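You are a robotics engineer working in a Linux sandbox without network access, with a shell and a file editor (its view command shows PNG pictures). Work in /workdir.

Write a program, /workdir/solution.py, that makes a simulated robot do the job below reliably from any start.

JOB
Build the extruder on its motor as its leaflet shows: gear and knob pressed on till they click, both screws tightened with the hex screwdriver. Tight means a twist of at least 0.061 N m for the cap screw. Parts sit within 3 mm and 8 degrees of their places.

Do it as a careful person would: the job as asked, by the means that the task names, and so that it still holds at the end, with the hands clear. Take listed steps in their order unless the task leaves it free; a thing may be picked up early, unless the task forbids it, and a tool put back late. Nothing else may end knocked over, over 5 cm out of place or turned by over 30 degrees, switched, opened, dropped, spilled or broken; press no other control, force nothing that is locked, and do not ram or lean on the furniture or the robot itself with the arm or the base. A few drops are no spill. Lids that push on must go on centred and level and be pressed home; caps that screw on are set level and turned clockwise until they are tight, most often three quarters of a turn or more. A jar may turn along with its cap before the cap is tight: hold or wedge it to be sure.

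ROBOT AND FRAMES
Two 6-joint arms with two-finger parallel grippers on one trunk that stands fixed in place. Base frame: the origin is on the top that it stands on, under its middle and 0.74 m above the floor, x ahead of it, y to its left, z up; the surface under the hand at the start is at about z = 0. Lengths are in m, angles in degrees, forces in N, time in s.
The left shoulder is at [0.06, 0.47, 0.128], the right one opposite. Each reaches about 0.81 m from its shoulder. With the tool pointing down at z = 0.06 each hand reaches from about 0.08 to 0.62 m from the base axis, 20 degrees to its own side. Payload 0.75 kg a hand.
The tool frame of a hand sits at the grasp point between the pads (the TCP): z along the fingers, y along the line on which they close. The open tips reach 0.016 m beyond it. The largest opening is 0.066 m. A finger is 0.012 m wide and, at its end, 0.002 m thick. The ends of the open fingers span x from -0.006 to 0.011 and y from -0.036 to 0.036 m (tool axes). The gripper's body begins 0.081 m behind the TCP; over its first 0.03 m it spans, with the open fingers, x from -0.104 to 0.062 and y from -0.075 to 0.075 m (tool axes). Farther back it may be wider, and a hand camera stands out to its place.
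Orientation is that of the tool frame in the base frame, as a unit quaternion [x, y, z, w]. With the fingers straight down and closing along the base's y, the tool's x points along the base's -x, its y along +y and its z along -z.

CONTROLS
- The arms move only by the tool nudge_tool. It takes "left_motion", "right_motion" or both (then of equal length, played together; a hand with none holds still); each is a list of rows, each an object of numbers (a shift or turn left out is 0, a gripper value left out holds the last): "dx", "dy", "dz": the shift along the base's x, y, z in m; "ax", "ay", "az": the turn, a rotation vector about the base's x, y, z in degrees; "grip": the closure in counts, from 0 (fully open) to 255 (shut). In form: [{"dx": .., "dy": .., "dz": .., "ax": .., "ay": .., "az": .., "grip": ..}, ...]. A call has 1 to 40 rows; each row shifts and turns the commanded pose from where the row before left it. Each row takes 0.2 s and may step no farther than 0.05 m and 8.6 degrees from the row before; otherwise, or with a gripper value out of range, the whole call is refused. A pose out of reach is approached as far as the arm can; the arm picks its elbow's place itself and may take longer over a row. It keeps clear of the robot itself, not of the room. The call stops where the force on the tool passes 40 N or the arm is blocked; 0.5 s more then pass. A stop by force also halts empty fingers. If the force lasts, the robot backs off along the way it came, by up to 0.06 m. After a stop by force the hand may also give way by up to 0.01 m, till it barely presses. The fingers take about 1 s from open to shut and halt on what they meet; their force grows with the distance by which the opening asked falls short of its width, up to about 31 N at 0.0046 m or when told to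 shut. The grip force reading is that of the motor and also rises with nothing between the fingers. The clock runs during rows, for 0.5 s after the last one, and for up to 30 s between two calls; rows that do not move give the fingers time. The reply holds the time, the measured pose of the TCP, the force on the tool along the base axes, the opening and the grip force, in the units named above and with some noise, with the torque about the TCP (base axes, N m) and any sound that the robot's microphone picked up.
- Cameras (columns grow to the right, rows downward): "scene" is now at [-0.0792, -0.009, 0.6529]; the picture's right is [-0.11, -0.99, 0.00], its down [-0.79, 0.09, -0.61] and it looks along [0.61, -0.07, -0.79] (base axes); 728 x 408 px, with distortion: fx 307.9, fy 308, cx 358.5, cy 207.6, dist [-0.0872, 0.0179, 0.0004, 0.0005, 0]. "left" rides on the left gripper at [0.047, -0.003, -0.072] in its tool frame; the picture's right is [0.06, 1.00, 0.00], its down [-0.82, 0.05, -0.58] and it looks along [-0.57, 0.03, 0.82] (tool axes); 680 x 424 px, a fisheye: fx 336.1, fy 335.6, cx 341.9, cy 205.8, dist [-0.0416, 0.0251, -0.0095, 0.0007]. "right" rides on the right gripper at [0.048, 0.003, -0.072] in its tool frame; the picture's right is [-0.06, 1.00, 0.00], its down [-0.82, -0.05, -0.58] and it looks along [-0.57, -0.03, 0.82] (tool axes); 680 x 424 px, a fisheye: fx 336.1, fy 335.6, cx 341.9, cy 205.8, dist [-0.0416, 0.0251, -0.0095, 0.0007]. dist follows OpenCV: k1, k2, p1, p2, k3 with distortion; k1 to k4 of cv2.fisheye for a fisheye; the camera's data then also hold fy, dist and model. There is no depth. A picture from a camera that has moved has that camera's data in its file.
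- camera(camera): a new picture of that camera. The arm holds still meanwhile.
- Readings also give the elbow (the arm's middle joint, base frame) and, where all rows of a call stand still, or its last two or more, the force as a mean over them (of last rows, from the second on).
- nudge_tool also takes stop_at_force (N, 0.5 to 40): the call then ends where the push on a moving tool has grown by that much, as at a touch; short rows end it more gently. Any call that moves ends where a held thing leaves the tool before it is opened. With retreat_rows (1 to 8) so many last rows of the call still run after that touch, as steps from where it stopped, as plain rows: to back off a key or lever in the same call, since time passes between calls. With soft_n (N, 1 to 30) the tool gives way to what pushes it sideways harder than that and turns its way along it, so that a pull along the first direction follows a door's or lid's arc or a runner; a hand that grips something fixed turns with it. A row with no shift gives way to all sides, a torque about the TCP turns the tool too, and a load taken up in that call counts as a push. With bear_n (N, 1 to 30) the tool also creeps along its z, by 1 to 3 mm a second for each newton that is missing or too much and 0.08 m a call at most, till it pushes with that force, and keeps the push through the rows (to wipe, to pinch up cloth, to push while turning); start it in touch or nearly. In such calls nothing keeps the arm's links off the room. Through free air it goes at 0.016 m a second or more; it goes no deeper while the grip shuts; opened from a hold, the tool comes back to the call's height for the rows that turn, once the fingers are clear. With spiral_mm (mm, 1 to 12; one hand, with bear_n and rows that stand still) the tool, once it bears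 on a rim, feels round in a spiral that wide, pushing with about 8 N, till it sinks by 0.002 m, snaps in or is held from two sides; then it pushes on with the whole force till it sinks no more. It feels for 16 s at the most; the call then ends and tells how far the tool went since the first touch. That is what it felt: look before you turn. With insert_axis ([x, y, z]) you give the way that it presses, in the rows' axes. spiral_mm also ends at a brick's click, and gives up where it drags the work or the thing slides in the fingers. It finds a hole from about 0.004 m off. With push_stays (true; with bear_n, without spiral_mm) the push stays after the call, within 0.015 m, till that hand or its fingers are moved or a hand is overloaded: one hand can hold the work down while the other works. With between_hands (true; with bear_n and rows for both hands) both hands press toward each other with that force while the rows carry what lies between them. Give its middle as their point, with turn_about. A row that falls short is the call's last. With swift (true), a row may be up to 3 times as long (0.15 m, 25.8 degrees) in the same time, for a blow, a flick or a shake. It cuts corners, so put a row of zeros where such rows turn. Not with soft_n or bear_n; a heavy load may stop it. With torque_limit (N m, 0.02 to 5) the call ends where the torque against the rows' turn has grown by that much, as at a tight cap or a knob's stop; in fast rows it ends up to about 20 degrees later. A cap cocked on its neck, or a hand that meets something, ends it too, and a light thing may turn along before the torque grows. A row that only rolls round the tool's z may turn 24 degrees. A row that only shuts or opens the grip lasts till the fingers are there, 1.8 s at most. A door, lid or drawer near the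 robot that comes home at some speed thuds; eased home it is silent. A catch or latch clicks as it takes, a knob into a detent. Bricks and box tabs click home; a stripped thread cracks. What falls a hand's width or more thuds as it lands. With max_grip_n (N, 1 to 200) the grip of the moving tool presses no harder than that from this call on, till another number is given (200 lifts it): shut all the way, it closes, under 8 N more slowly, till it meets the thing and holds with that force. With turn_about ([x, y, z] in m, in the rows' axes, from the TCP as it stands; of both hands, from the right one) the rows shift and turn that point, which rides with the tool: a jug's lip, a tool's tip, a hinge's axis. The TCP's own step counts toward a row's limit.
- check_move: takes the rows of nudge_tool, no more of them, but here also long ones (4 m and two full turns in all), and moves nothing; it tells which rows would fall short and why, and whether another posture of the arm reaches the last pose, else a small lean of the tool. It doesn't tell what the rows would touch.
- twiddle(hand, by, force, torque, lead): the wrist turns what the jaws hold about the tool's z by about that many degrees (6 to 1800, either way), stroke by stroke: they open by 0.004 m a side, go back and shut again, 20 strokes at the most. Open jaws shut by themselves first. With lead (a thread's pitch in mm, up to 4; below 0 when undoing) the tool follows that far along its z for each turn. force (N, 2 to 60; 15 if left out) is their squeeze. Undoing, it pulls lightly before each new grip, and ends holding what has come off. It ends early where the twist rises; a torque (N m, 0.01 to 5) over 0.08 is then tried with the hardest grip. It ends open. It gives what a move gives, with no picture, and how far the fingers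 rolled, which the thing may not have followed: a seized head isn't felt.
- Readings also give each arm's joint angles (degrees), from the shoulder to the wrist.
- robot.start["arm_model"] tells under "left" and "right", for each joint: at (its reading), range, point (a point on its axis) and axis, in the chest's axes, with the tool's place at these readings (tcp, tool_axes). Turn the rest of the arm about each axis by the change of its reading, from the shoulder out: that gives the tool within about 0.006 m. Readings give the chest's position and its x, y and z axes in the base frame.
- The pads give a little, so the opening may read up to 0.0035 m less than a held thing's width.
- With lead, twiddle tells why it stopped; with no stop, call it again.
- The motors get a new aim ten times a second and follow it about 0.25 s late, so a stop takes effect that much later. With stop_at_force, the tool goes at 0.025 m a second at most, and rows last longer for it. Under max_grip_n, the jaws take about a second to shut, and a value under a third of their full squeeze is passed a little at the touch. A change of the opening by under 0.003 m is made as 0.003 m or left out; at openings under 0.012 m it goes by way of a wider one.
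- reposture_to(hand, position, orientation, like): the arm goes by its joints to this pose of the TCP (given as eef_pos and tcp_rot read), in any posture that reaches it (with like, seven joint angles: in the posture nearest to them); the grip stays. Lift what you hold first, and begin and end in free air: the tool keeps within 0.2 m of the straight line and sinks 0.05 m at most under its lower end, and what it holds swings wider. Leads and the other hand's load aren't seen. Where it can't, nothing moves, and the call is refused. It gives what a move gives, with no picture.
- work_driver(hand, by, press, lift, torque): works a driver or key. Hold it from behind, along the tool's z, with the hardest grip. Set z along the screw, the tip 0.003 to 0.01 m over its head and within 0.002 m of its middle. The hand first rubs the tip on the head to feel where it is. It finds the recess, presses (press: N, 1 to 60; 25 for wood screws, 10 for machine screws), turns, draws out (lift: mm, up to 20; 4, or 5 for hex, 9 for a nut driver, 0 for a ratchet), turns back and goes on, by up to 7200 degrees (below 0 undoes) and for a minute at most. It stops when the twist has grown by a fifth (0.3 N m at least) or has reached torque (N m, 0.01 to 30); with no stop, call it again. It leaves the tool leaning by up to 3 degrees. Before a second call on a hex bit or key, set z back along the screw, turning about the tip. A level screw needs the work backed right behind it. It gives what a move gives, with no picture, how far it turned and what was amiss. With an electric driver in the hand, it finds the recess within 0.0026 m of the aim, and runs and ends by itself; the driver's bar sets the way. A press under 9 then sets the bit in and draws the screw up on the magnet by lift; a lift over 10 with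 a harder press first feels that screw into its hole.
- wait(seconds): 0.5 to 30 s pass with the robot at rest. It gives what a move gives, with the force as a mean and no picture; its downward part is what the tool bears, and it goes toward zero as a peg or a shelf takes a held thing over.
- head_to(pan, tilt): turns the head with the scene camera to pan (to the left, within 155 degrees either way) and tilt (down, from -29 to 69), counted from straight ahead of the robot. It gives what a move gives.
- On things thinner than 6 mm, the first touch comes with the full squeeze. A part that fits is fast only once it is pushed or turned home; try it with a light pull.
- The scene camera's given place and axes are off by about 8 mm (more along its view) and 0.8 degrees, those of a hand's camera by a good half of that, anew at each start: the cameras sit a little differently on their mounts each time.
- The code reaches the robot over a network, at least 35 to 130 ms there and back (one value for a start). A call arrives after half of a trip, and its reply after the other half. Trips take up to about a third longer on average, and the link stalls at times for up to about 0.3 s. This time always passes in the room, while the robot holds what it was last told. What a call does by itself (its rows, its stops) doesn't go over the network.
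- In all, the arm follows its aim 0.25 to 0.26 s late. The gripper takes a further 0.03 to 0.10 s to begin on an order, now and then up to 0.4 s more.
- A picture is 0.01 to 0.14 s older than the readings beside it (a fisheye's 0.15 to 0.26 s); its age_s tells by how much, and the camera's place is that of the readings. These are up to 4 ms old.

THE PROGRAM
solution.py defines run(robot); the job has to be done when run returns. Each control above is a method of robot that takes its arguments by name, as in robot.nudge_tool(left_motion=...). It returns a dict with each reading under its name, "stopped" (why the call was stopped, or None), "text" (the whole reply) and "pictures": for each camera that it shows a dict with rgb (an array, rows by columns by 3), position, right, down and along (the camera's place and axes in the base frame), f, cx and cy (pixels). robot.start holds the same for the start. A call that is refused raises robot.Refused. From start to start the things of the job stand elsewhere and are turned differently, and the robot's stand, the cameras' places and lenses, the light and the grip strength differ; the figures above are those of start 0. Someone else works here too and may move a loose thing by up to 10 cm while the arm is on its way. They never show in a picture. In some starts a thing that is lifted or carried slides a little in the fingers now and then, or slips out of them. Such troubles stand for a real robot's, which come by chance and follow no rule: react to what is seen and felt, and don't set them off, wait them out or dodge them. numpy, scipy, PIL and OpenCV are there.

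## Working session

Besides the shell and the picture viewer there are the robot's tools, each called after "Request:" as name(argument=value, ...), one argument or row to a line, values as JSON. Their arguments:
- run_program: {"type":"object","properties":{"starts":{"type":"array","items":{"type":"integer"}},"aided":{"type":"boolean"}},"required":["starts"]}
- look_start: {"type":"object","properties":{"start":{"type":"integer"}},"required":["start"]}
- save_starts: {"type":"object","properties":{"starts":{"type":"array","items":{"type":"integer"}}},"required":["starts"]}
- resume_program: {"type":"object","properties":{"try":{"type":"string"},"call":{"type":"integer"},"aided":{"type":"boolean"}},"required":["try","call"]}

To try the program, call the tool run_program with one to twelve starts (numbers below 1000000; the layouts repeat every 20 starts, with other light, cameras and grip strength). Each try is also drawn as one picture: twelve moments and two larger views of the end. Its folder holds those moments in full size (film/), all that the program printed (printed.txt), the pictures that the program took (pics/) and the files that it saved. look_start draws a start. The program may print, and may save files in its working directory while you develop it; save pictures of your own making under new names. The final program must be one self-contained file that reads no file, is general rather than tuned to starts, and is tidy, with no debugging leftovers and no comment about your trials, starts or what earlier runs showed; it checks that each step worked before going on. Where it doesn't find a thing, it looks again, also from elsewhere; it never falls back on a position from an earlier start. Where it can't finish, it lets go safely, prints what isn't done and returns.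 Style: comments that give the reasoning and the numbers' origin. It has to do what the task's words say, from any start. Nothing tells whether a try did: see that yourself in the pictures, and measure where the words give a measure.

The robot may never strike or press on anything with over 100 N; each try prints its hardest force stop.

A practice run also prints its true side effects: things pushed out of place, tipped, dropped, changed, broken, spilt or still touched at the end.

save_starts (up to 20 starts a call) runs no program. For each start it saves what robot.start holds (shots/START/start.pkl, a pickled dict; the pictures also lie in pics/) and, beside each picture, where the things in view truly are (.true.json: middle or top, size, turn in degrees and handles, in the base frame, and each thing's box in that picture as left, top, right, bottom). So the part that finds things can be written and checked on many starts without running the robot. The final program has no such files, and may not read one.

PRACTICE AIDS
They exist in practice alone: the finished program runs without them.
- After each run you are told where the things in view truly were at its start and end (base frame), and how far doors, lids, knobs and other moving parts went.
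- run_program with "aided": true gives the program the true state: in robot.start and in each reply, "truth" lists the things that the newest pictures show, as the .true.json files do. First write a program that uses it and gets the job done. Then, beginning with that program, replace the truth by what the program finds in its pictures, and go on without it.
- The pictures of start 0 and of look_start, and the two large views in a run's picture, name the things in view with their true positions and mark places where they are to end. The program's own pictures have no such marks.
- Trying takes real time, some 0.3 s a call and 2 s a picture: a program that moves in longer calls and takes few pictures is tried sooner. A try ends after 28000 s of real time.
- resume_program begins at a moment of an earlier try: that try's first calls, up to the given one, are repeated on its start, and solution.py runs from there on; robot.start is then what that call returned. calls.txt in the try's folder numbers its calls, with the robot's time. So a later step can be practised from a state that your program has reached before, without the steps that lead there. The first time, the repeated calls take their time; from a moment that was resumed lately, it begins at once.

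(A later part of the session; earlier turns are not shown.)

```bash
cd /workdir; ls; ls dev src; wc -l src/*; cat dev/make.sh; cat dev/wrap.py
```

```text
dev
pics
runs
shots
solution.py
src
start0
dev:
70_old.py
a.png
a1.png
a2.png
aid.py
an1.py
b.png
ba0.py
ba1.py
base.py
bundle.py
c.png
cam.py
cleartest.py
col.py
droop.py
droop2.py
droop3.py
dry.py
dyn.py
dyn2.py
ed.py
exp1.py
exp2.py
exp3.py
exp4.py
exp5.py
exp6.py
exp7.py
exp8.py
f5.py
fing.py
fing2.py
fing3.py
fing4.py
g1.py
g2.py
gn.py
h1.py
h2.py
held.py
hold.pkl
hold.py
hold2.py
kin0.pkl
kin0.py
kin1.py
kin2.py
kin3.py
kin4.pkl
kin4.py
kin5.py
kin6.py
kin7.pkl
kin7.py
kin8.py
lay.py
lay2.py
lg.sh
lib.py
m0.png
m12.png
m18.png
m6.png
make.sh
masks.py
mont.py
mot.py
n1.py
off.py
p2.py
parts.py
pick.py
plantest.py
r1.txt
r2.txt
raw.py
raw2.py
raw3.py
raws.py
refit.py
refit2.py
res.py
show.py
src_033
src_old
st.py
state.py
t1.py
t2.py
t3.py
t4.py
t5.py
t6.py
t7.py
tr.py
wrap.py
z1.py
zoom.py

src:
10_math.py
15_arm.py
20_shape.py
30_view.py
40_parts.py
45_world.py
50_servo.py
55_chart.py
60_cell.py
65_kit.py
70_handle.py
80_build.py
    93 src/10_math.py
    74 src/15_arm.py
   149 src/20_shape.py
   237 src/30_view.py
    87 src/40_parts.py
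   109 src/45_world.py
   199 src/50_servo.py
    74 src/55_chart.py
   250 src/60_cell.py
   249 src/65_kit.py
   314 src/70_handle.py
   343 src/80_build.py
  2178 total
#!/bin/bash
cd /workdir; cat src/*.py > solution.py; for f in "$@"; do cat dev/$f.py >> solution.py; done; python3 -c "exec(open('solution.py').read())"


# ---- development wrapper ----
import pickle, sys, time, traceback
np.set_printoptions(precision=2, suppress=True, linewidth=200)
LOG, SHOTS, CLOCK = [], [], [0.0, 0, 0]
def note(*a):
    LOG.append(f'[{CLOCK[1]:3d} t{CLOCK[0]:.0f} p{CLOCK[2]}] ' + ' '.join(f'{x:.2f}' if isinstance(x, float) else str(x) for x in a))
class Rec:
    def __init__(s, robot): s.r, s.log = robot, []; s.start = robot.start; s.Refused = robot.Refused; s.truth = robot.start.get('truth')
    def __getstate__(s): return {}
    def __getattr__(s, n):
        if n.startswith('__'): raise AttributeError(n)
        def f(**kw):
            CLOCK[1] += 1; r = getattr(s.r, n)(**kw); CLOCK[0] = r.get('time', CLOCK[0]); CLOCK[2] += n == 'camera'
            s.log.append((n, kw, {k: v for k, v in r.items() if k != 'pictures'}))
            if r.get('truth'): s.truth = r['truth']
            extra = [l for l in r.get('text', '').split('\n') if not l.startswith(('stops so far', 'time', 'left', 'right', 'chest', 'head')) and l]
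            if n != 'camera' and (extra or r.get('stopped')): note('  !', n, r.get('stopped'), '|', ' / '.join(extra)[:500])
            return r
        return f
_search = Cell.search
def search(self, view, thing, paint=None, screens=(), *more):
    before = inverse(view.camera.at) @ thing.at
    t = time.process_time(); fit = _search(self, view, thing, paint, screens, *more)
    d = pose(rotation=thing.at[:3, :3]); off = twist_of(d @ inverse(before) @ fit.at @ inverse(d))
    note('   see', thing.name, fit.score, fit.count, 'm', float(fit.match), off, f'{time.process_time() - t:.1f}s')
    free = np.packbits(view.free)
    if SHOTS and np.array_equal(SHOTS[-1]['free'], free): free = SHOTS[-1]['free']
    SHOTS.append(dict(pic=CLOCK[2], name=thing.name, fit=fit.at, score=fit.score, count=fit.count, before=before, camera=view.camera.at,
                      free=free, all={t.name: inverse(view.camera.at) @ t.at for t in self.things if t.known}, scene=not view.fisheye,
                      tips=[inverse(view.camera.at) @ at for _, at in screens], held=[a.load.name for a in self.arms if a.load]))
    return fit
Cell.search = search
CHECKS, STEP = {}, [0]
def checkpoint(cell, name):
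    fr = cell.world.frames; ix = lambda f: None if f is None else fr.index(f)
    keep = ('local', 'joints', 'known', 'seated', 'merit', 'upset')
    CHECKS[name] = pickle.dumps(dict(call=CLOCK[1], step=STEP[0], cov=cell.world.cov, frames=[(ix(f.parent), {k: v for k, v in f.__dict__.items() if k in keep}) for f in fr],
        arms=[({k: getattr(a, k) for k in ('joints', 'width', 'force', 'command', 'lead', 'way', 'moves', 'held')}, ix(a.load)) for a in cell.arms],
        obstacles=None if cell.distances is None else np.packbits(cell.distances < 0),
        start={k: v if k != 'pictures' else {c: dict(p, rgb=np.zeros((8, 8, 3), np.uint8)) for c, p in v.items()} for k, v in cell.robot.start.items() if k != 'truth'}))
    note('CHECKPOINT', name)
def restore(robot):
    import base64, zlib
    st = pickle.loads(zlib.decompress(base64.b64decode(STATE))); robot.start = st['start']; CLOCK[1] = st['call']; STEP[0] = st['step']
    cell = Builder(robot); fr = cell.world.frames; cell.world.cov = st['cov']
    for f, (p, d) in zip(fr, st['frames']): f.parent = None if p is None else fr[p]; f.__dict__.update(d)
    for a, (d, l) in zip(cell.arms, st['arms']): a.__dict__.update(d); a.load = None if l is None else fr[l]
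    if st['obstacles'] is not None:
        m = np.unpackbits(st['obstacles'])[:CELLS[..., 0].size * len(LEVELS)].reshape(*CELLS.shape[:2], -1)
        sp = lambda mask: CELL * cv2.distanceTransform(np.uint8(mask), cv2.DIST_L2, 5)
        cell.distances = np.stack([sp(m[..., i] == 0) - sp(m[..., i] > 0) for i in range(len(LEVELS))], -1)
    return cell
STATE, LAST, HOOK, PRE = None, 99, None, None
def run(robot):
    robot = Rec(robot); t0 = time.process_time()
    try:
        builder = restore(robot) if STATE and robot.start['time'] > 1 else Builder(robot)
        steps = builder.steps()
        if PRE and CLOCK[1]: PRE(builder)
        if HOOK: return HOOK(builder)
        try:
            while STEP[0] < min(len(steps), LAST + 1):
                checkpoint(builder, str(STEP[0])); note('STEP', STEP[0], steps[STEP[0]][0])
                builder.attempt(*steps[STEP[0]]); STEP[0] += 1
            print('Built.')
        except Unfinished as reason:
            print(f'Giving up at step {STEP[0]}: {reason}.'); note('UNFINISHED', reason)
        builder.withdraw()
    except Exception:
        note(traceback.format_exc()); print(traceback.format_exc()[-700:])
    finally:
        print(f'sim {CLOCK[0]:.0f} s, {CLOCK[1]} calls, {CLOCK[2]} pictures, cpu {time.process_time() - t0:.0f} s')
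        open('log.txt', 'w').write('\n'.join(LOG) + '\n'); pickle.dump((robot.log, SHOTS), open('log.pkl', 'wb')); pickle.dump(CHECKS, open('checks.pkl', 'wb'))
```

```bash
cd /workdir; cat src/10_math* src/15_arm*
```

```text
from collections import namedtuple
from contextlib import suppress
from copy import copy
from functools import partial
from itertools import chain, combinations, product

import cv2
import numpy as np
from scipy import ndimage
from scipy.spatial import ConvexHull, cKDTree
from scipy.spatial.transform import Rotation

# Lengths are in mm and angles in degrees throughout; only the calls to the robot use metres.
# A pose is a 4 x 4 matrix that takes points from a thing's own frame into its parent's.


class Setback(Exception):
    """A step went wrong in a way that another try may mend."""


class Unfinished(Exception):
    """The job can't go on."""


def turn(vector):
    """Rotation matrix of a rotation vector in degrees."""
    return cv2.Rodrigues(np.radians(np.asarray(vector, float)))[0]


def turn_of(matrix):
    return Rotation.from_matrix(matrix[:3, :3]).as_rotvec(degrees=True)


def pose(place=(0, 0, 0), rotation=np.eye(3)):
    result = np.eye(4)
    result[:3, :3], result[:3, 3] = rotation, place
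    return result


def upright(x, y, z=0.0, yaw=0.0):
    return pose((x, y, z), turn((0, 0, yaw)))


def twist(six):
    """Pose of a shift and a rotation vector."""
    return pose(six[:3], turn(six[3:]))


def twist_of(matrix):
    return np.r_[matrix[:3, 3], turn_of(matrix)]


def inverse(matrix):
    return pose(-matrix[:3, 3] @ matrix[:3, :3], matrix[:3, :3].T)


def carried(matrix):
    """Takes a small shift and turn (six numbers) from a pose's own axes into its parent's."""
    rotation = matrix[:3, :3]
    return np.block([[rotation, np.radians(np.cross(matrix[:3, 3], rotation.T).T)], [np.zeros((3, 3)), rotation]])


def between(start, end, share):
    swing = turn_of(end[:3, :3] @ start[:3, :3].T)
    return pose(start[:3, 3] + share * (end[:3, 3] - start[:3, 3]), turn(share * swing) @ start[:3, :3])


def raised(matrix, height):
    return pose((0, 0, height)) @ matrix


def moved(matrix, points):
    return np.asarray(points, float) @ matrix[:3, :3].T + matrix[:3, 3]


def yaw_of(matrix):
    return np.degrees(np.arctan2(matrix[1, 0], matrix[0, 0]))


def tilt_of(matrix):
    return np.degrees(np.arccos(np.clip(matrix[2, 2], -1, 1)))


def wrapped(angle, period=360.0):
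    return (angle + period / 2) % period - period / 2


def length(vectors):
    return np.linalg.norm(vectors, axis=-1)


def unit(vectors):
    return vectors / np.maximum(length(vectors), 1e-9)[..., None]


# ---------------------------------------------------------------------------------------------
# The arms' geometry, from robot.start["arm_model"]
# ---------------------------------------------------------------------------------------------

SHOULDERS = {'left': np.array([60.0, 470.0, 128.0]), 'right': np.array([60.0, -470.0, 128.0])}
UPPER_ARM, FOREARM, HAND = np.array([60.0, 0.0, 300.0]), 300.0, 199.7
AXES = (2, 1, 1, 2, 1, 2)      # waist, shoulder, elbow, forearm roll, wrist pitch, tool roll
STRETCH = 594.0      # of 606 with the elbow straight, where the arm can no longer be steered
# Short of the joints' stops, of the head's mast, and of a straight wrist, where the two rolls swing round.
LOWEST, HIGHEST = np.array([[-83, -100, 5, -120, 18, -165], [83, 67, 170, 120, 121, 165]])
DOWN = pose(rotation=np.diag([-1.0, 1.0, -1.0]))      # fingers straight down, closing along y


def links(hand, joints):
    """The frames after each of the six joints, and last the tool's."""
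    frames, frame = [], pose(SHOULDERS[hand])
    steps = ((0, 0, 0), (0, 0, 0), UPPER_ARM, (0, 0, 0), (0, 0, FOREARM), (0, 0, 0))
    for step, axis, angle in zip(steps, AXES, joints):
        frame = frame @ pose(step, turn(angle * np.eye(3)[axis]))
        frames.append(frame)
    return frames + [frame @ pose((0, 0, HAND))]


def tool_at(hand, joints):
    return links(hand, joints)[-1]


def joints_for(hand, tool):
    """The joint angles that put the tool there, with the elbow up and the wrist bent forwards."""
    wrist = moved(tool, (0, 0, -HAND)) - SHOULDERS[hand]
    upper, kink = length(UPPER_ARM), np.arctan2(UPPER_ARM[0], UPPER_ARM[2])
    bend = np.arccos(np.clip((wrist @ wrist - upper ** 2 - FOREARM ** 2) / (2 * upper * FOREARM), -1, 1))
    lean = np.arctan2(length(wrist[:2]), wrist[2]) - np.arctan2(FOREARM * np.sin(bend), upper + FOREARM * np.cos(bend))
    waist, shoulder, elbow = np.degrees([np.arctan2(wrist[1], wrist[0]), lean - kink, bend + kink])
    rest = (turn((0, 0, waist)) @ turn((0, shoulder + elbow, 0))).T @ tool[:3, :3]
    roll, pitch, spin = np.degrees([np.arctan2(rest[1, 2], rest[0, 2]), np.arccos(np.clip(rest[2, 2], -1, 1)),
                                    np.arctan2(rest[2, 1], -rest[2, 0])])
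    return np.array([waist, shoulder, elbow, roll, pitch, spin])


def stretch(hand, tool):
    """How far the wrist is from the shoulder."""
    return length(moved(tool, (0, 0, -HAND)) - SHOULDERS[hand])


def drawn_in(hand, tool, limit):
    """The pose, leant about its origin towards the shoulder as far as it takes to keep that stretch."""
    back, home = -tool[:3, 2], SHOULDERS[hand] - tool[:3, 3]
    allowed = np.arccos(np.clip((HAND ** 2 + home @ home - limit ** 2) / (2 * HAND * length(home)), -1, 1))
    excess = max(0.0, np.degrees(np.arccos(back @ unit(home)) - allowed))
    return pose(tool[:3, 3], turn(excess * unit(np.cross(back, home))) @ tool[:3, :3])


def strain(hand, tool):
    """How awkward a pose is for the arm: about 1 when it is plainly so, infinite out of reach."""
    joints = joints_for(hand, tool)
    if stretch(hand, tool) > STRETCH or np.any(joints < LOWEST) or np.any(joints > HIGHEST):
        return np.inf
    return ((max(0.0, stretch(hand, tool) - 550) / 40) ** 2 + (joints[3] / 70) ** 2 + (25 / joints[4]) ** 4
            + (max(0.0, joints[4] - 103) / 12) ** 2 + (joints[5] / 170) ** 4)


def droop(hand, joints, push=0.0):
    """How far past its command each joint comes to rest under the weight of the links beyond it, less
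    an upward push on the tool, in N."""
    frames, torques = links(hand, joints), np.zeros(6)
    for link, centre, kilos in ((1, (20, 0, 200), 0.8), (2, (0, 0, 100), 0.32), (3, (0, 0, 250), 0.41), (5, (-10, 0, 85), 1.0),
                                (5, (0, 0, HAND), -push / 9.81)):
        for joint, frame in enumerate(frames[:link + 1]):
            lever = (moved(frames[link], centre) - frame[:3, 3]) / 1000
            torques[joint] += np.cross(lever, (0, 0, -9.81 * kilos)) @ frame[:3, AXES[joint]]
    return torques * (0, 0.13, 0.12, 0.47, 0, 0)      # degrees for each N m, from commands against readings
```

```bash
cd /workdir; cat src/20_shape* src/30_view*
```

```text
# ---------------------------------------------------------------------------------------------
# Shapes: what the things look like, as edges to find and as solids that hide them
# ---------------------------------------------------------------------------------------------

class Solid:
    """A convex solid given by its corners. Its edges are looked for unless it is plain."""

    def __init__(self, corners, plain=False):
        self.corners, self.plain = np.array(corners, float), plain
        planes = ConvexHull(self.corners).equations
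        planes = planes[np.unique(np.round(planes, 3) + 0.0, axis=0, return_index=True)[1]]
        self.normals, self.offsets = planes[:, :3], planes[:, 3]

    def heights(self, points):
        return points @ self.normals.T + self.offsets

    def distance(self, points):
        """How far outside the points lie (too little near a corner); below zero inside."""
        return self.heights(points).max(-1)

    def hides(self, points, way, margin):
        rate = way @ self.normals.T
        at = (margin - self.heights(points)) / np.where(np.abs(rate) < 1e-9, 1e-9, rate)
        leaves = rate > -1e-9
        return np.where(leaves, 0, at).max(1, initial=0) < np.where(leaves, at, 1).min(1, initial=1)

    def edges(self, spacing):
        on = np.abs(self.heights(self.corners)) < 0.01
        return [line(*self.corners[on[:, i] & on[:, j]], spacing, self.normals[i], self.normals[j])
                for i, j in combinations(range(len(self.normals)), 2) if np.sum(on[:, i] & on[:, j]) == 2]

    def sides(self, eye, spacing):
        return []


class Post:
    """A cylinder along z."""

    def __init__(self, x, y, radius, low, high, plain=False):
        self.middle, self.radius, self.low, self.high, self.plain = np.array([x, y], float), radius, low, high, plain
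        self.corners = np.r_[polygon(16, radius, low), polygon(16, radius, high)] + (x, y, 0)

    def distance(self, points):
        return np.maximum(length(points[..., :2] - self.middle) - self.radius,
                          np.maximum(self.low - points[..., 2], points[..., 2] - self.high))

    def hides(self, points, way, margin):
        off, square = points[:, :2] - self.middle, np.sum(way[:, :2] ** 2, 1) + 1e-9
        nearest = -np.sum(off * way[:, :2], 1) / square
        half = np.sqrt(np.maximum(nearest ** 2 - (np.sum(off ** 2, 1) - (self.radius + margin) ** 2) / square, 0))
        ends = (np.array([[self.low - margin], [self.high + margin]]) - points[:, 2]) / (way[:, 2] + 1e-9)
        return (np.maximum(np.maximum(ends.min(0), nearest - half), 0)
                < np.minimum(np.minimum(ends.max(0), nearest + half), 1))

    def edges(self, spacing):
        return [circle(*self.middle, self.radius, z, spacing, face) for z, face in ((self.low, -1), (self.high, 1))]

    def sides(self, eye, spacing):
        """The two lines along which the eye grazes the cylinder."""
        off = eye[:2] - self.middle
        if length(off) < 1.5 * self.radius:
            return []
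        angles = np.arctan2(off[1], off[0]) + np.array([1, -1]) * np.arccos(self.radius / length(off))
        feet = self.middle + self.radius * np.c_[np.cos(angles), np.sin(angles)]
        return [line((*foot, self.low), (*foot, self.high), spacing) for foot in feet]


class Roller(Post):
    """A cylinder along x: a post with its x and z swapped."""

    def __init__(self, radius, low, high):
        super().__init__(0, 0, radius, low, high)
        self.corners = self.corners[:, ::-1]

    def distance(self, points):
        return super().distance(points[..., ::-1])

    def hides(self, points, way, margin):
        return super().hides(points[:, ::-1], way[:, ::-1], margin)

    def edges(self, spacing):
        return [[column[:, ::-1] for column in edge] for edge in super().edges(spacing)]

    def sides(self, eye, spacing):
        return [[column[:, ::-1] for column in edge] for edge in super().sides(eye[::-1], spacing)]


def box(x0, x1, y0, y1, z0, z1, yaw=0.0, plain=False):
    return Solid(moved(upright(0, 0, 0, yaw), list(product((x0, x1), (y0, y1), (z0, z1)))), plain)


def polygon(count, radius, z):
    angles = np.arange(count) * 2 * np.pi / count
    return np.c_[radius * np.cos(angles), radius * np.sin(angles), np.full(count, float(z))]


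def line(start, end, spacing, one=np.zeros(3), other=np.zeros(3)):
    """Points along an edge, with its direction and the normals of the two faces that meet in it."""
    start, end = np.array(start, float), np.array(end, float)
    count = max(1, int(length(end - start) / spacing))
    points = start + (np.arange(count)[:, None] + 0.5) / count * (end - start)
    return (points, *(np.tile(v, (count, 1)) for v in (unit(end - start), one, other)))


def circle(x, y, radius, z, spacing, face=0):
    out = polygon(max(16, int(2 * np.pi * radius / spacing)), 1.0, 0.0)
    return ([x, y, z] + radius * out, np.cross([0, 0, 1], out), out * abs(face), np.tile([0.0, 0.0, face], (len(out), 1)))


class Shape:
    """A rigid thing made of solids, with rings (x, y, radius, z) and lines marked on it."""

    def __init__(self, solids=(), rings=(), lines=(), spacing=1.2):
        self.solids, self.spacing = list(solids), spacing
        parts = []
        for solid in self.solids:
            for edge in solid.edges(spacing) * (not solid.plain):
                # Where two solids are flush or run into each other there is no edge to see.
                points, _, one, other = edge
                beside = points + 0.15 * unit(np.array([one + other, one - 0.5 * other, other - 0.5 * one]))
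                real = np.all([np.ones(beside.shape[:2])] + [s.distance(beside) > 0 for s in self.solids if s is not solid], (0, 1))
                parts.append([column[real] for column in edge])
        parts += [circle(*ring, spacing) for ring in rings] + [line(a, b, spacing) for a, b in lines]
        self.points, self.along, self.one, self.other = (np.concatenate(c) for c in zip(np.zeros((4, 0, 3)), *parts))
        self.corners = np.concatenate([self.points[::20]] + [solid.corners for solid in self.solids])
        self.middle = (self.corners.min(0) + self.corners.max(0)) / 2
        self.radius, self.size = length(self.corners - self.middle).max(), np.sort(np.ptp(self.corners, axis=0))
        # Bevels and blur make a thing look some 0.25 mm thicker or thinner, and so nearer or farther by this share.
        self.blur = max(0.003, 0.25 / max(self.size[0], 1.0))

    def distance(self, points):
        return np.min([solid.distance(points) for solid in self.solids], axis=0)

    def hides(self, points, eye, margin=-0.05):
        """Which of the points have one of the solids between them and the eye."""
        hidden = np.zeros(len(points), bool)
        for solid in self.solids:
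            hidden |= solid.hides(points, eye - points, margin)
        return hidden

    def edges(self, eye):
        """Edge points, their directions, whether each is seen from the eye, and whether it is a fold
        between two faces in view, which has less contrast than an outline."""
        sides = [side for s in self.solids if not s.plain for side in s.sides(eye, self.spacing)]
        points, along, one, other = (np.concatenate(c) for c in zip((self.points, self.along, self.one, self.other), *sides))
        one, other = np.sum((eye - points) * one, 1), np.sum((eye - points) * other, 1)
        return points, along, (np.maximum(one, other) >= 0) & ~self.hides(points, eye), (one > 0) & (other > 0)


# ---------------------------------------------------------------------------------------------
# Pictures: projecting shapes into them and fitting a shape's pose to the edges seen
# ---------------------------------------------------------------------------------------------

class View:
    """One picture with its lens. Poses handed to it are in the camera's frame."""

    def __init__(self, picture, camera=None):
        self.rgb, self.camera = np.ascontiguousarray(picture['rgb']), camera
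        self.size = np.array(self.rgb.shape[1::-1])
        self.focal = np.array([picture['f'], picture['fy']], float)
        self.centre = np.array([picture['cx'], picture['cy']], float)
        self.dist = np.array(picture['dist'], float)
        self.fisheye = picture['model'] == 'fisheye'
        u, _, v = np.linalg.svd(np.array([picture['right'], picture['down'], picture['along']], float).T)
        self.told = pose(1000 * np.array(picture['position'], float), u @ v)
        self.smooth = cv2.GaussianBlur(self.rgb.astype(np.float32), (0, 0), 0.7)
        self.free = np.ones(self.rgb.shape[:2], np.uint8)
        if self.fisheye:
            # The lens's picture ends in a black circle about 1.03 focal lengths from its middle.
            self.free[:] = 0
            cv2.circle(self.free, tuple(int(c) for c in self.centre), int(self.focal[0]), 1, -1)
        self.free[:3] = self.free[-3:] = self.free[:, :3] = self.free[:, -3:] = 0
        self.lens, self._maps, self._tint = self.free.copy(), None, None

    def unmasked(self):
        """The same picture without the fingers' mask, for what lies between them."""
        view = copy(self)
        view.free, view._maps = self.lens, None
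        return view

    def project(self, points):
        k = self.dist
        if self.fisheye:
            off = length(points[..., :2])
            angle = np.minimum(np.arctan2(off, points[..., 2]), 1.6)
            s = angle ** 2
            scale = angle * (1 + s * (k[0] + s * (k[1] + s * (k[2] + s * k[3])))) / np.maximum(off, 1e-9)
            flat = points[..., :2] * scale[..., None]
        else:
            flat = points[..., :2] / np.maximum(points[..., 2:], 1.0)
            x, y, s = flat[..., 0], flat[..., 1], np.sum(flat ** 2, -1)
            flat = (flat * (1 + s * (k[0] + s * (k[1] + s * k[4])))[..., None]
                    + np.stack([2 * k[2] * x * y + k[3] * (s + 2 * x * x), k[2] * (s + 2 * y * y) + 2 * k[3] * x * y], -1))
        return flat * self.focal + self.centre

    def rays(self, pixels):
        flat = ((np.reshape(pixels, (-1, 1, 2)) - self.centre) / self.focal).astype(float)
        undo = cv2.fisheye.undistortPoints if self.fisheye else cv2.undistortPoints
        return unit(np.c_[undo(flat, np.eye(3), self.dist)[:, 0], np.ones(len(flat))])

    def shows(self, pixels):
        """Which pixels lie in the picture and clear of the fingers."""
        at = np.clip(np.round(pixels), 0, self.size - 1).astype(int)
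        return self.free[at[..., 1], at[..., 0]] > 0

    def colours(self, pixels):
        pixels = np.float32(pixels)
        return cv2.remap(self.smooth, pixels[..., 0], pixels[..., 1], cv2.INTER_CUBIC, borderMode=cv2.BORDER_REPLICATE)

    def tint(self):
        """The colours against the table's, as logarithms: red over green, blue over green, and
        brightness. The table is the commonest grey where the picture shows the work area; its
        brightness may change smoothly across the picture."""
        if self._tint is None:
            red, green, blue = np.moveaxis(np.log(self.smooth + 5), -1, 0)
            tint = np.stack([red - green, blue - green, (red + green + blue) / 3], -1)
            u, v = np.meshgrid(*(np.linspace(-1, 1, n, dtype=np.float32) for n in self.size))
            terms = np.stack([u ** 0, u, v, u * u, u * v, v * v], -1)
            pixels = np.argwhere(self.free[::6, ::6]) * 6
            at = self.camera.at
            rays = self.rays(pixels[:, ::-1]) @ at[:3, :3].T
            hits = at[:3, 3] - rays * at[2, 3] / np.minimum(rays[:, 2:], -0.001)
            grey = length(tint[tuple(pixels.T)][:, :2]) < 0.2
            work = grey & (np.abs(hits[:, 0] - 270) < 230) & (np.abs(hits[:, 1]) < 480)
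            pixels = tuple(pixels[work if work.sum() > 100 else grey].T)
            tint -= np.median(tint[pixels], axis=0)
            light = np.zeros(6)
            for spread in (0.15, 0.1, 0.07, 0.05):
                weighted = terms[pixels].T * np.exp(-0.5 * ((tint[pixels][:, 2] - terms[pixels] @ light) / spread) ** 2)
                light = np.linalg.solve(weighted @ terms[pixels] + 3 * np.eye(6), weighted @ tint[pixels][:, 2])
            tint[..., 2] -= terms @ np.float32(light)
            self._tint = tint
        return self._tint

    def outline(self, shape, at, others=()):
        """The shape's edge points in view: in its own frame, as pixels, with the edges' normals, and
        with the room along the normal, either way, till halfway to the next parallel edge."""
        points, along, seen, fold = shape.edges(inverse(at)[:3, 3])
        for other, other_at in others:
            into = inverse(other_at)
            seen[seen] = ~other.hides(moved(into @ at, points[seen]), into[:3, 3], 0.7)
        pixels = self.project(moved(at, points))
        step = self.project(moved(at, points + 0.1 * along)) - pixels
        # An edge that points almost at the camera has no direction in the picture.
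        seen &= self.shows(pixels) & (length(step) * length(moved(at, points)) > 0.025 * self.focal[0])
        points, pixels, fold = points[seen], pixels[seen], fold[seen]
        normals = unit(step[seen]) @ [[0, 1], [-1, 0]]
        near = cKDTree(pixels).query_pairs(8, output_type='ndarray')
        i, j = np.r_[near, near[:, ::-1]].T
        across = np.sum((pixels[j] - pixels[i]) * normals[i], 1)
        beside = ((np.abs(np.sum(normals[i] * normals[j], 1)) > 0.95) & (length(points[i] - points[j]) > 0.9)
                  & (length(pixels[j] - pixels[i]) ** 2 - across ** 2 < 6) & (np.abs(across) > 0.4))
        room = np.tile([-99.0, 99.0], (len(points), 1))
        np.maximum.at(room[:, 0], i[beside & (across < 0)], across[beside & (across < 0)] / 2)
        np.minimum.at(room[:, 1], i[beside & (across > 0)], across[beside & (across > 0)] / 2)
        # A fold within two pixels of a parallel edge runs into it.
        keep = ~fold | (np.abs(room).min(1) > 1.0)
        return points[keep], pixels[keep], normals[keep], room[keep]

    def nearest_edges(self, pixels, normals, spread):
        """How far along each normal the likeliest edge lies, and a weight for how clear it is."""
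        offsets = np.arange(-np.ceil(2.5 * spread) - 1.5, np.ceil(2.5 * spread) + 1.6, 0.5)
        line = pixels[:, None] + offsets[:, None] * normals[:, None]
        sideways = normals[:, None] @ [[0, 1], [-1, 0]]
        colours = (self.colours(line - sideways) + self.colours(line) + self.colours(line + sideways)) / 3
        slope = length(colours[:, 2:] - colours[:, :-2])
        # Steps count in relation to the brightness, so that dark things on dark count too.
        contrast = (slope / (length(colours[:, 1:-1]) + 70))[:, 1:-1]
        left, middle, right = slope[:, :-2], slope[:, 1:-1], slope[:, 2:]
        peak = (middle >= left) & (middle > right) & self.shows(line[:, 2:-2])
        places = offsets[2:-2] + 0.25 * (right - left) / np.maximum(2 * middle - left - right, 1e-6)
        clear = peak * contrast ** 2 / (contrast ** 2 + 0.045 ** 2)
        best = np.arange(len(pixels)), np.argmax(clear * np.exp(-0.5 * (places / spread) ** 2), axis=1)
        return np.where(clear[best] > 0, places[best], 0.0), clear[best]

    def fit(self, shape, start, expected, prior, others, spreads):
        """Moves the pose from the start till the shape's edges lie on the picture's. The prior is the
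        inverse covariance (shift and turn, in the shape's axes) of the expected pose."""
        at = start
        for spread in spreads:
            points, pixels, normals, room = self.outline(shape, at, others)
            if len(points) < 8:
                return Fit(at)
            found, clear = self.nearest_edges(pixels, normals, spread)
            own = (found > room[:, 0]) & (found < room[:, 1]) | (spread > 2)
            shifting = np.stack([np.sum((self.project(moved(at, points + 0.01 * axis)) - pixels) * normals, 1)
                                 for axis in np.eye(3)], 1) / 0.01
            slopes = np.c_[shifting, np.radians(np.cross(points, shifting))]
            away, step = twist_of(inverse(expected) @ at), np.zeros(6)
            for _ in range(3):
                # Neighbouring points err together, so each counts as good to a pixel only.
                weight = own * clear / (1 + ((found - slopes @ step) / (0.6 * spread)) ** 2) ** 2
                information = slopes.T @ (slopes * weight[:, None])
                pull = slopes.T @ (weight * found)
                step = np.linalg.solve(information + prior, pull - prior @ away)
            at = at @ twist(step)
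        support = clear * np.exp(-0.5 * ((found - slopes @ step) / 0.8) ** 2)
        return Fit(at, float(support.mean()), len(points), information, pull - information @ step)

    def direction_maps(self):
        """For eight directions, how clear an edge across that direction lies at each pixel."""
        if self._maps is None:
            across, down = (cv2.Sobel(self.smooth, cv2.CV_32F, i, 1 - i, scale=0.125) for i in (1, 0))
            xx, xy, yy = (np.einsum('ijk,ijk->ij', a, b) for a, b in ((across, across), (across, down), (down, down)))
            energy = xx + yy + 1e-6
            contrast = energy / (np.sqrt(np.einsum('ijk,ijk->ij', self.smooth, self.smooth)) + 70) ** 2
            clear = contrast / (contrast + 0.045 ** 2) * self.free
            self._maps = []
            for angle in np.arange(8) * np.pi / 8:
                c, s = float(np.cos(angle)), float(np.sin(angle))
                share = (c * c * xx + 2 * c * s * xy + s * s * yy) / energy
                self._maps.append(cv2.GaussianBlur(np.float32(clear * share ** 4), (0, 0), 1.0))
        return self._maps

    def silhouette(self, shape, at):
        mask = np.zeros_like(self.free)
        for solid in shape.solids:
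            pixels = np.clip(self.project(moved(at, solid.corners)), -2000, 2000)
            cv2.fillConvexPoly(mask, cv2.convexHull(np.int32(16 * pixels)), 1, shift=4)
        return mask

    def shifts(self, shape, at, reach, others, paint, count=2):
        """Slides the shape over the picture, up to reach pixels, and gives the poses at which its
        outline lies best on edges and its silhouette takes in most of the paint."""
        _, pixels, normals, _ = self.outline(shape, at, others)
        if len(pixels) < 8:
            return []
        maps, total = self.direction_maps(), np.zeros((2 * reach + 1,) * 2, np.float32)
        kinds = np.round(np.arctan2(normals[:, 1], normals[:, 0]) * 8 / np.pi).astype(int) % 8
        every = max(1, len(pixels) // 150)
        for (u, v), kind in zip(np.round(pixels[::every]).astype(int), kinds[::every]):
            patch = maps[kind][max(v - reach, 0):v + reach + 1, max(u - reach, 0):u + reach + 1]
            top, left = max(reach - v, 0), max(reach - u, 0)
            total[top:top + patch.shape[0], left:left + patch.shape[1]] += patch
        total /= len(pixels[::every])
        if paint is not None:
            mask = self.silhouette(shape, at)
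            u, v, width, height = cv2.boundingRect(mask)
            if width:
                around = np.pad(paint, reach)[v:v + height + 2 * reach, u:u + width + 2 * reach]
                total += cv2.matchTemplate(around, np.float32(mask[v:v + height, u:u + width]), cv2.TM_CCORR)
        middle, results = pixels.mean(0), []
        for _ in range(count):
            _, score, _, (u, v) = cv2.minMaxLoc(total)
            cv2.circle(total, (u, v), 5, -9, -1)
            before, after = self.rays([middle, middle + (u - reach, v - reach)])
            swing = pose(rotation=turn(np.degrees(np.cross(before, after))))
            results.append((score, pose((swing @ at)[:3, 3], at[:3, :3])))
        return results

    def find(self, shape, starts, prior, reach, others=(), paint=None):
        """The best fit that any of the starting poses leads to."""
        leads = [(at, at) for at in starts]
        spreads = (2, 1.5, 1, 1)
        if reach > 3 or len(starts) > 1:
            found = [(score, at, start) for start in starts for score, at in self.shifts(shape, start, int(np.clip(reach, 6, 80)), others, paint)]
            leads = [lead[1:] for lead in sorted(found, key=lambda lead: -lead[0])[:3 + min(len(starts) // 2, 5)]]
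            spreads = (3, 2.5) + spreads
        fits = [self.fit(shape, at, start, prior, others, spreads) for at, start in leads]
        for fit in fits * (paint is not None):
            fit.match = float(np.sum(paint * self.silhouette(shape, fit.at)))
        return max(fits, key=lambda fit: fit.merit(fits), default=Fit(starts[0]))


class Fit:
    """A fitted pose, the share of its edge points that the picture bears out, their number, and
    what the picture alone says: an inverse covariance and its pull on the pose. The match is 1
    if the whole silhouette has the thing's colour, and -1 if none of it has."""

    def __init__(self, at, score=0.0, count=0, information=np.zeros((6, 6)), pull=np.zeros(6)):
        self.at, self.score, self.count, self.information, self.pull, self.match = at, score, count, information, pull, 0.0

    def merit(self, rivals=()):
        """Few edge points fit by chance more easily than many. So where a rival pose shows more of
        them, the missing ones count at what chance gives, a score of 0.15."""
        return 0.15 + (self.score - 0.15) * self.count / max(fit.count + 1e-9 for fit in (self, *rivals)) + self.match


def likeness(tint, colour):
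    """From -1 to 1, how much each tint is of that colour, with 0 halfway from the table's."""
    colour = np.array(colour)
    share = tint @ colour / (colour @ colour)
    astray = length(tint[..., :2] - share[..., None] * colour[:2]) / (0.25 + 0.2 * np.abs(share) * length(colour[:2]))
    return np.float32(2 * np.clip(2 * share - 0.5, 0, 1) * np.exp(-astray ** 4) - 1)
```

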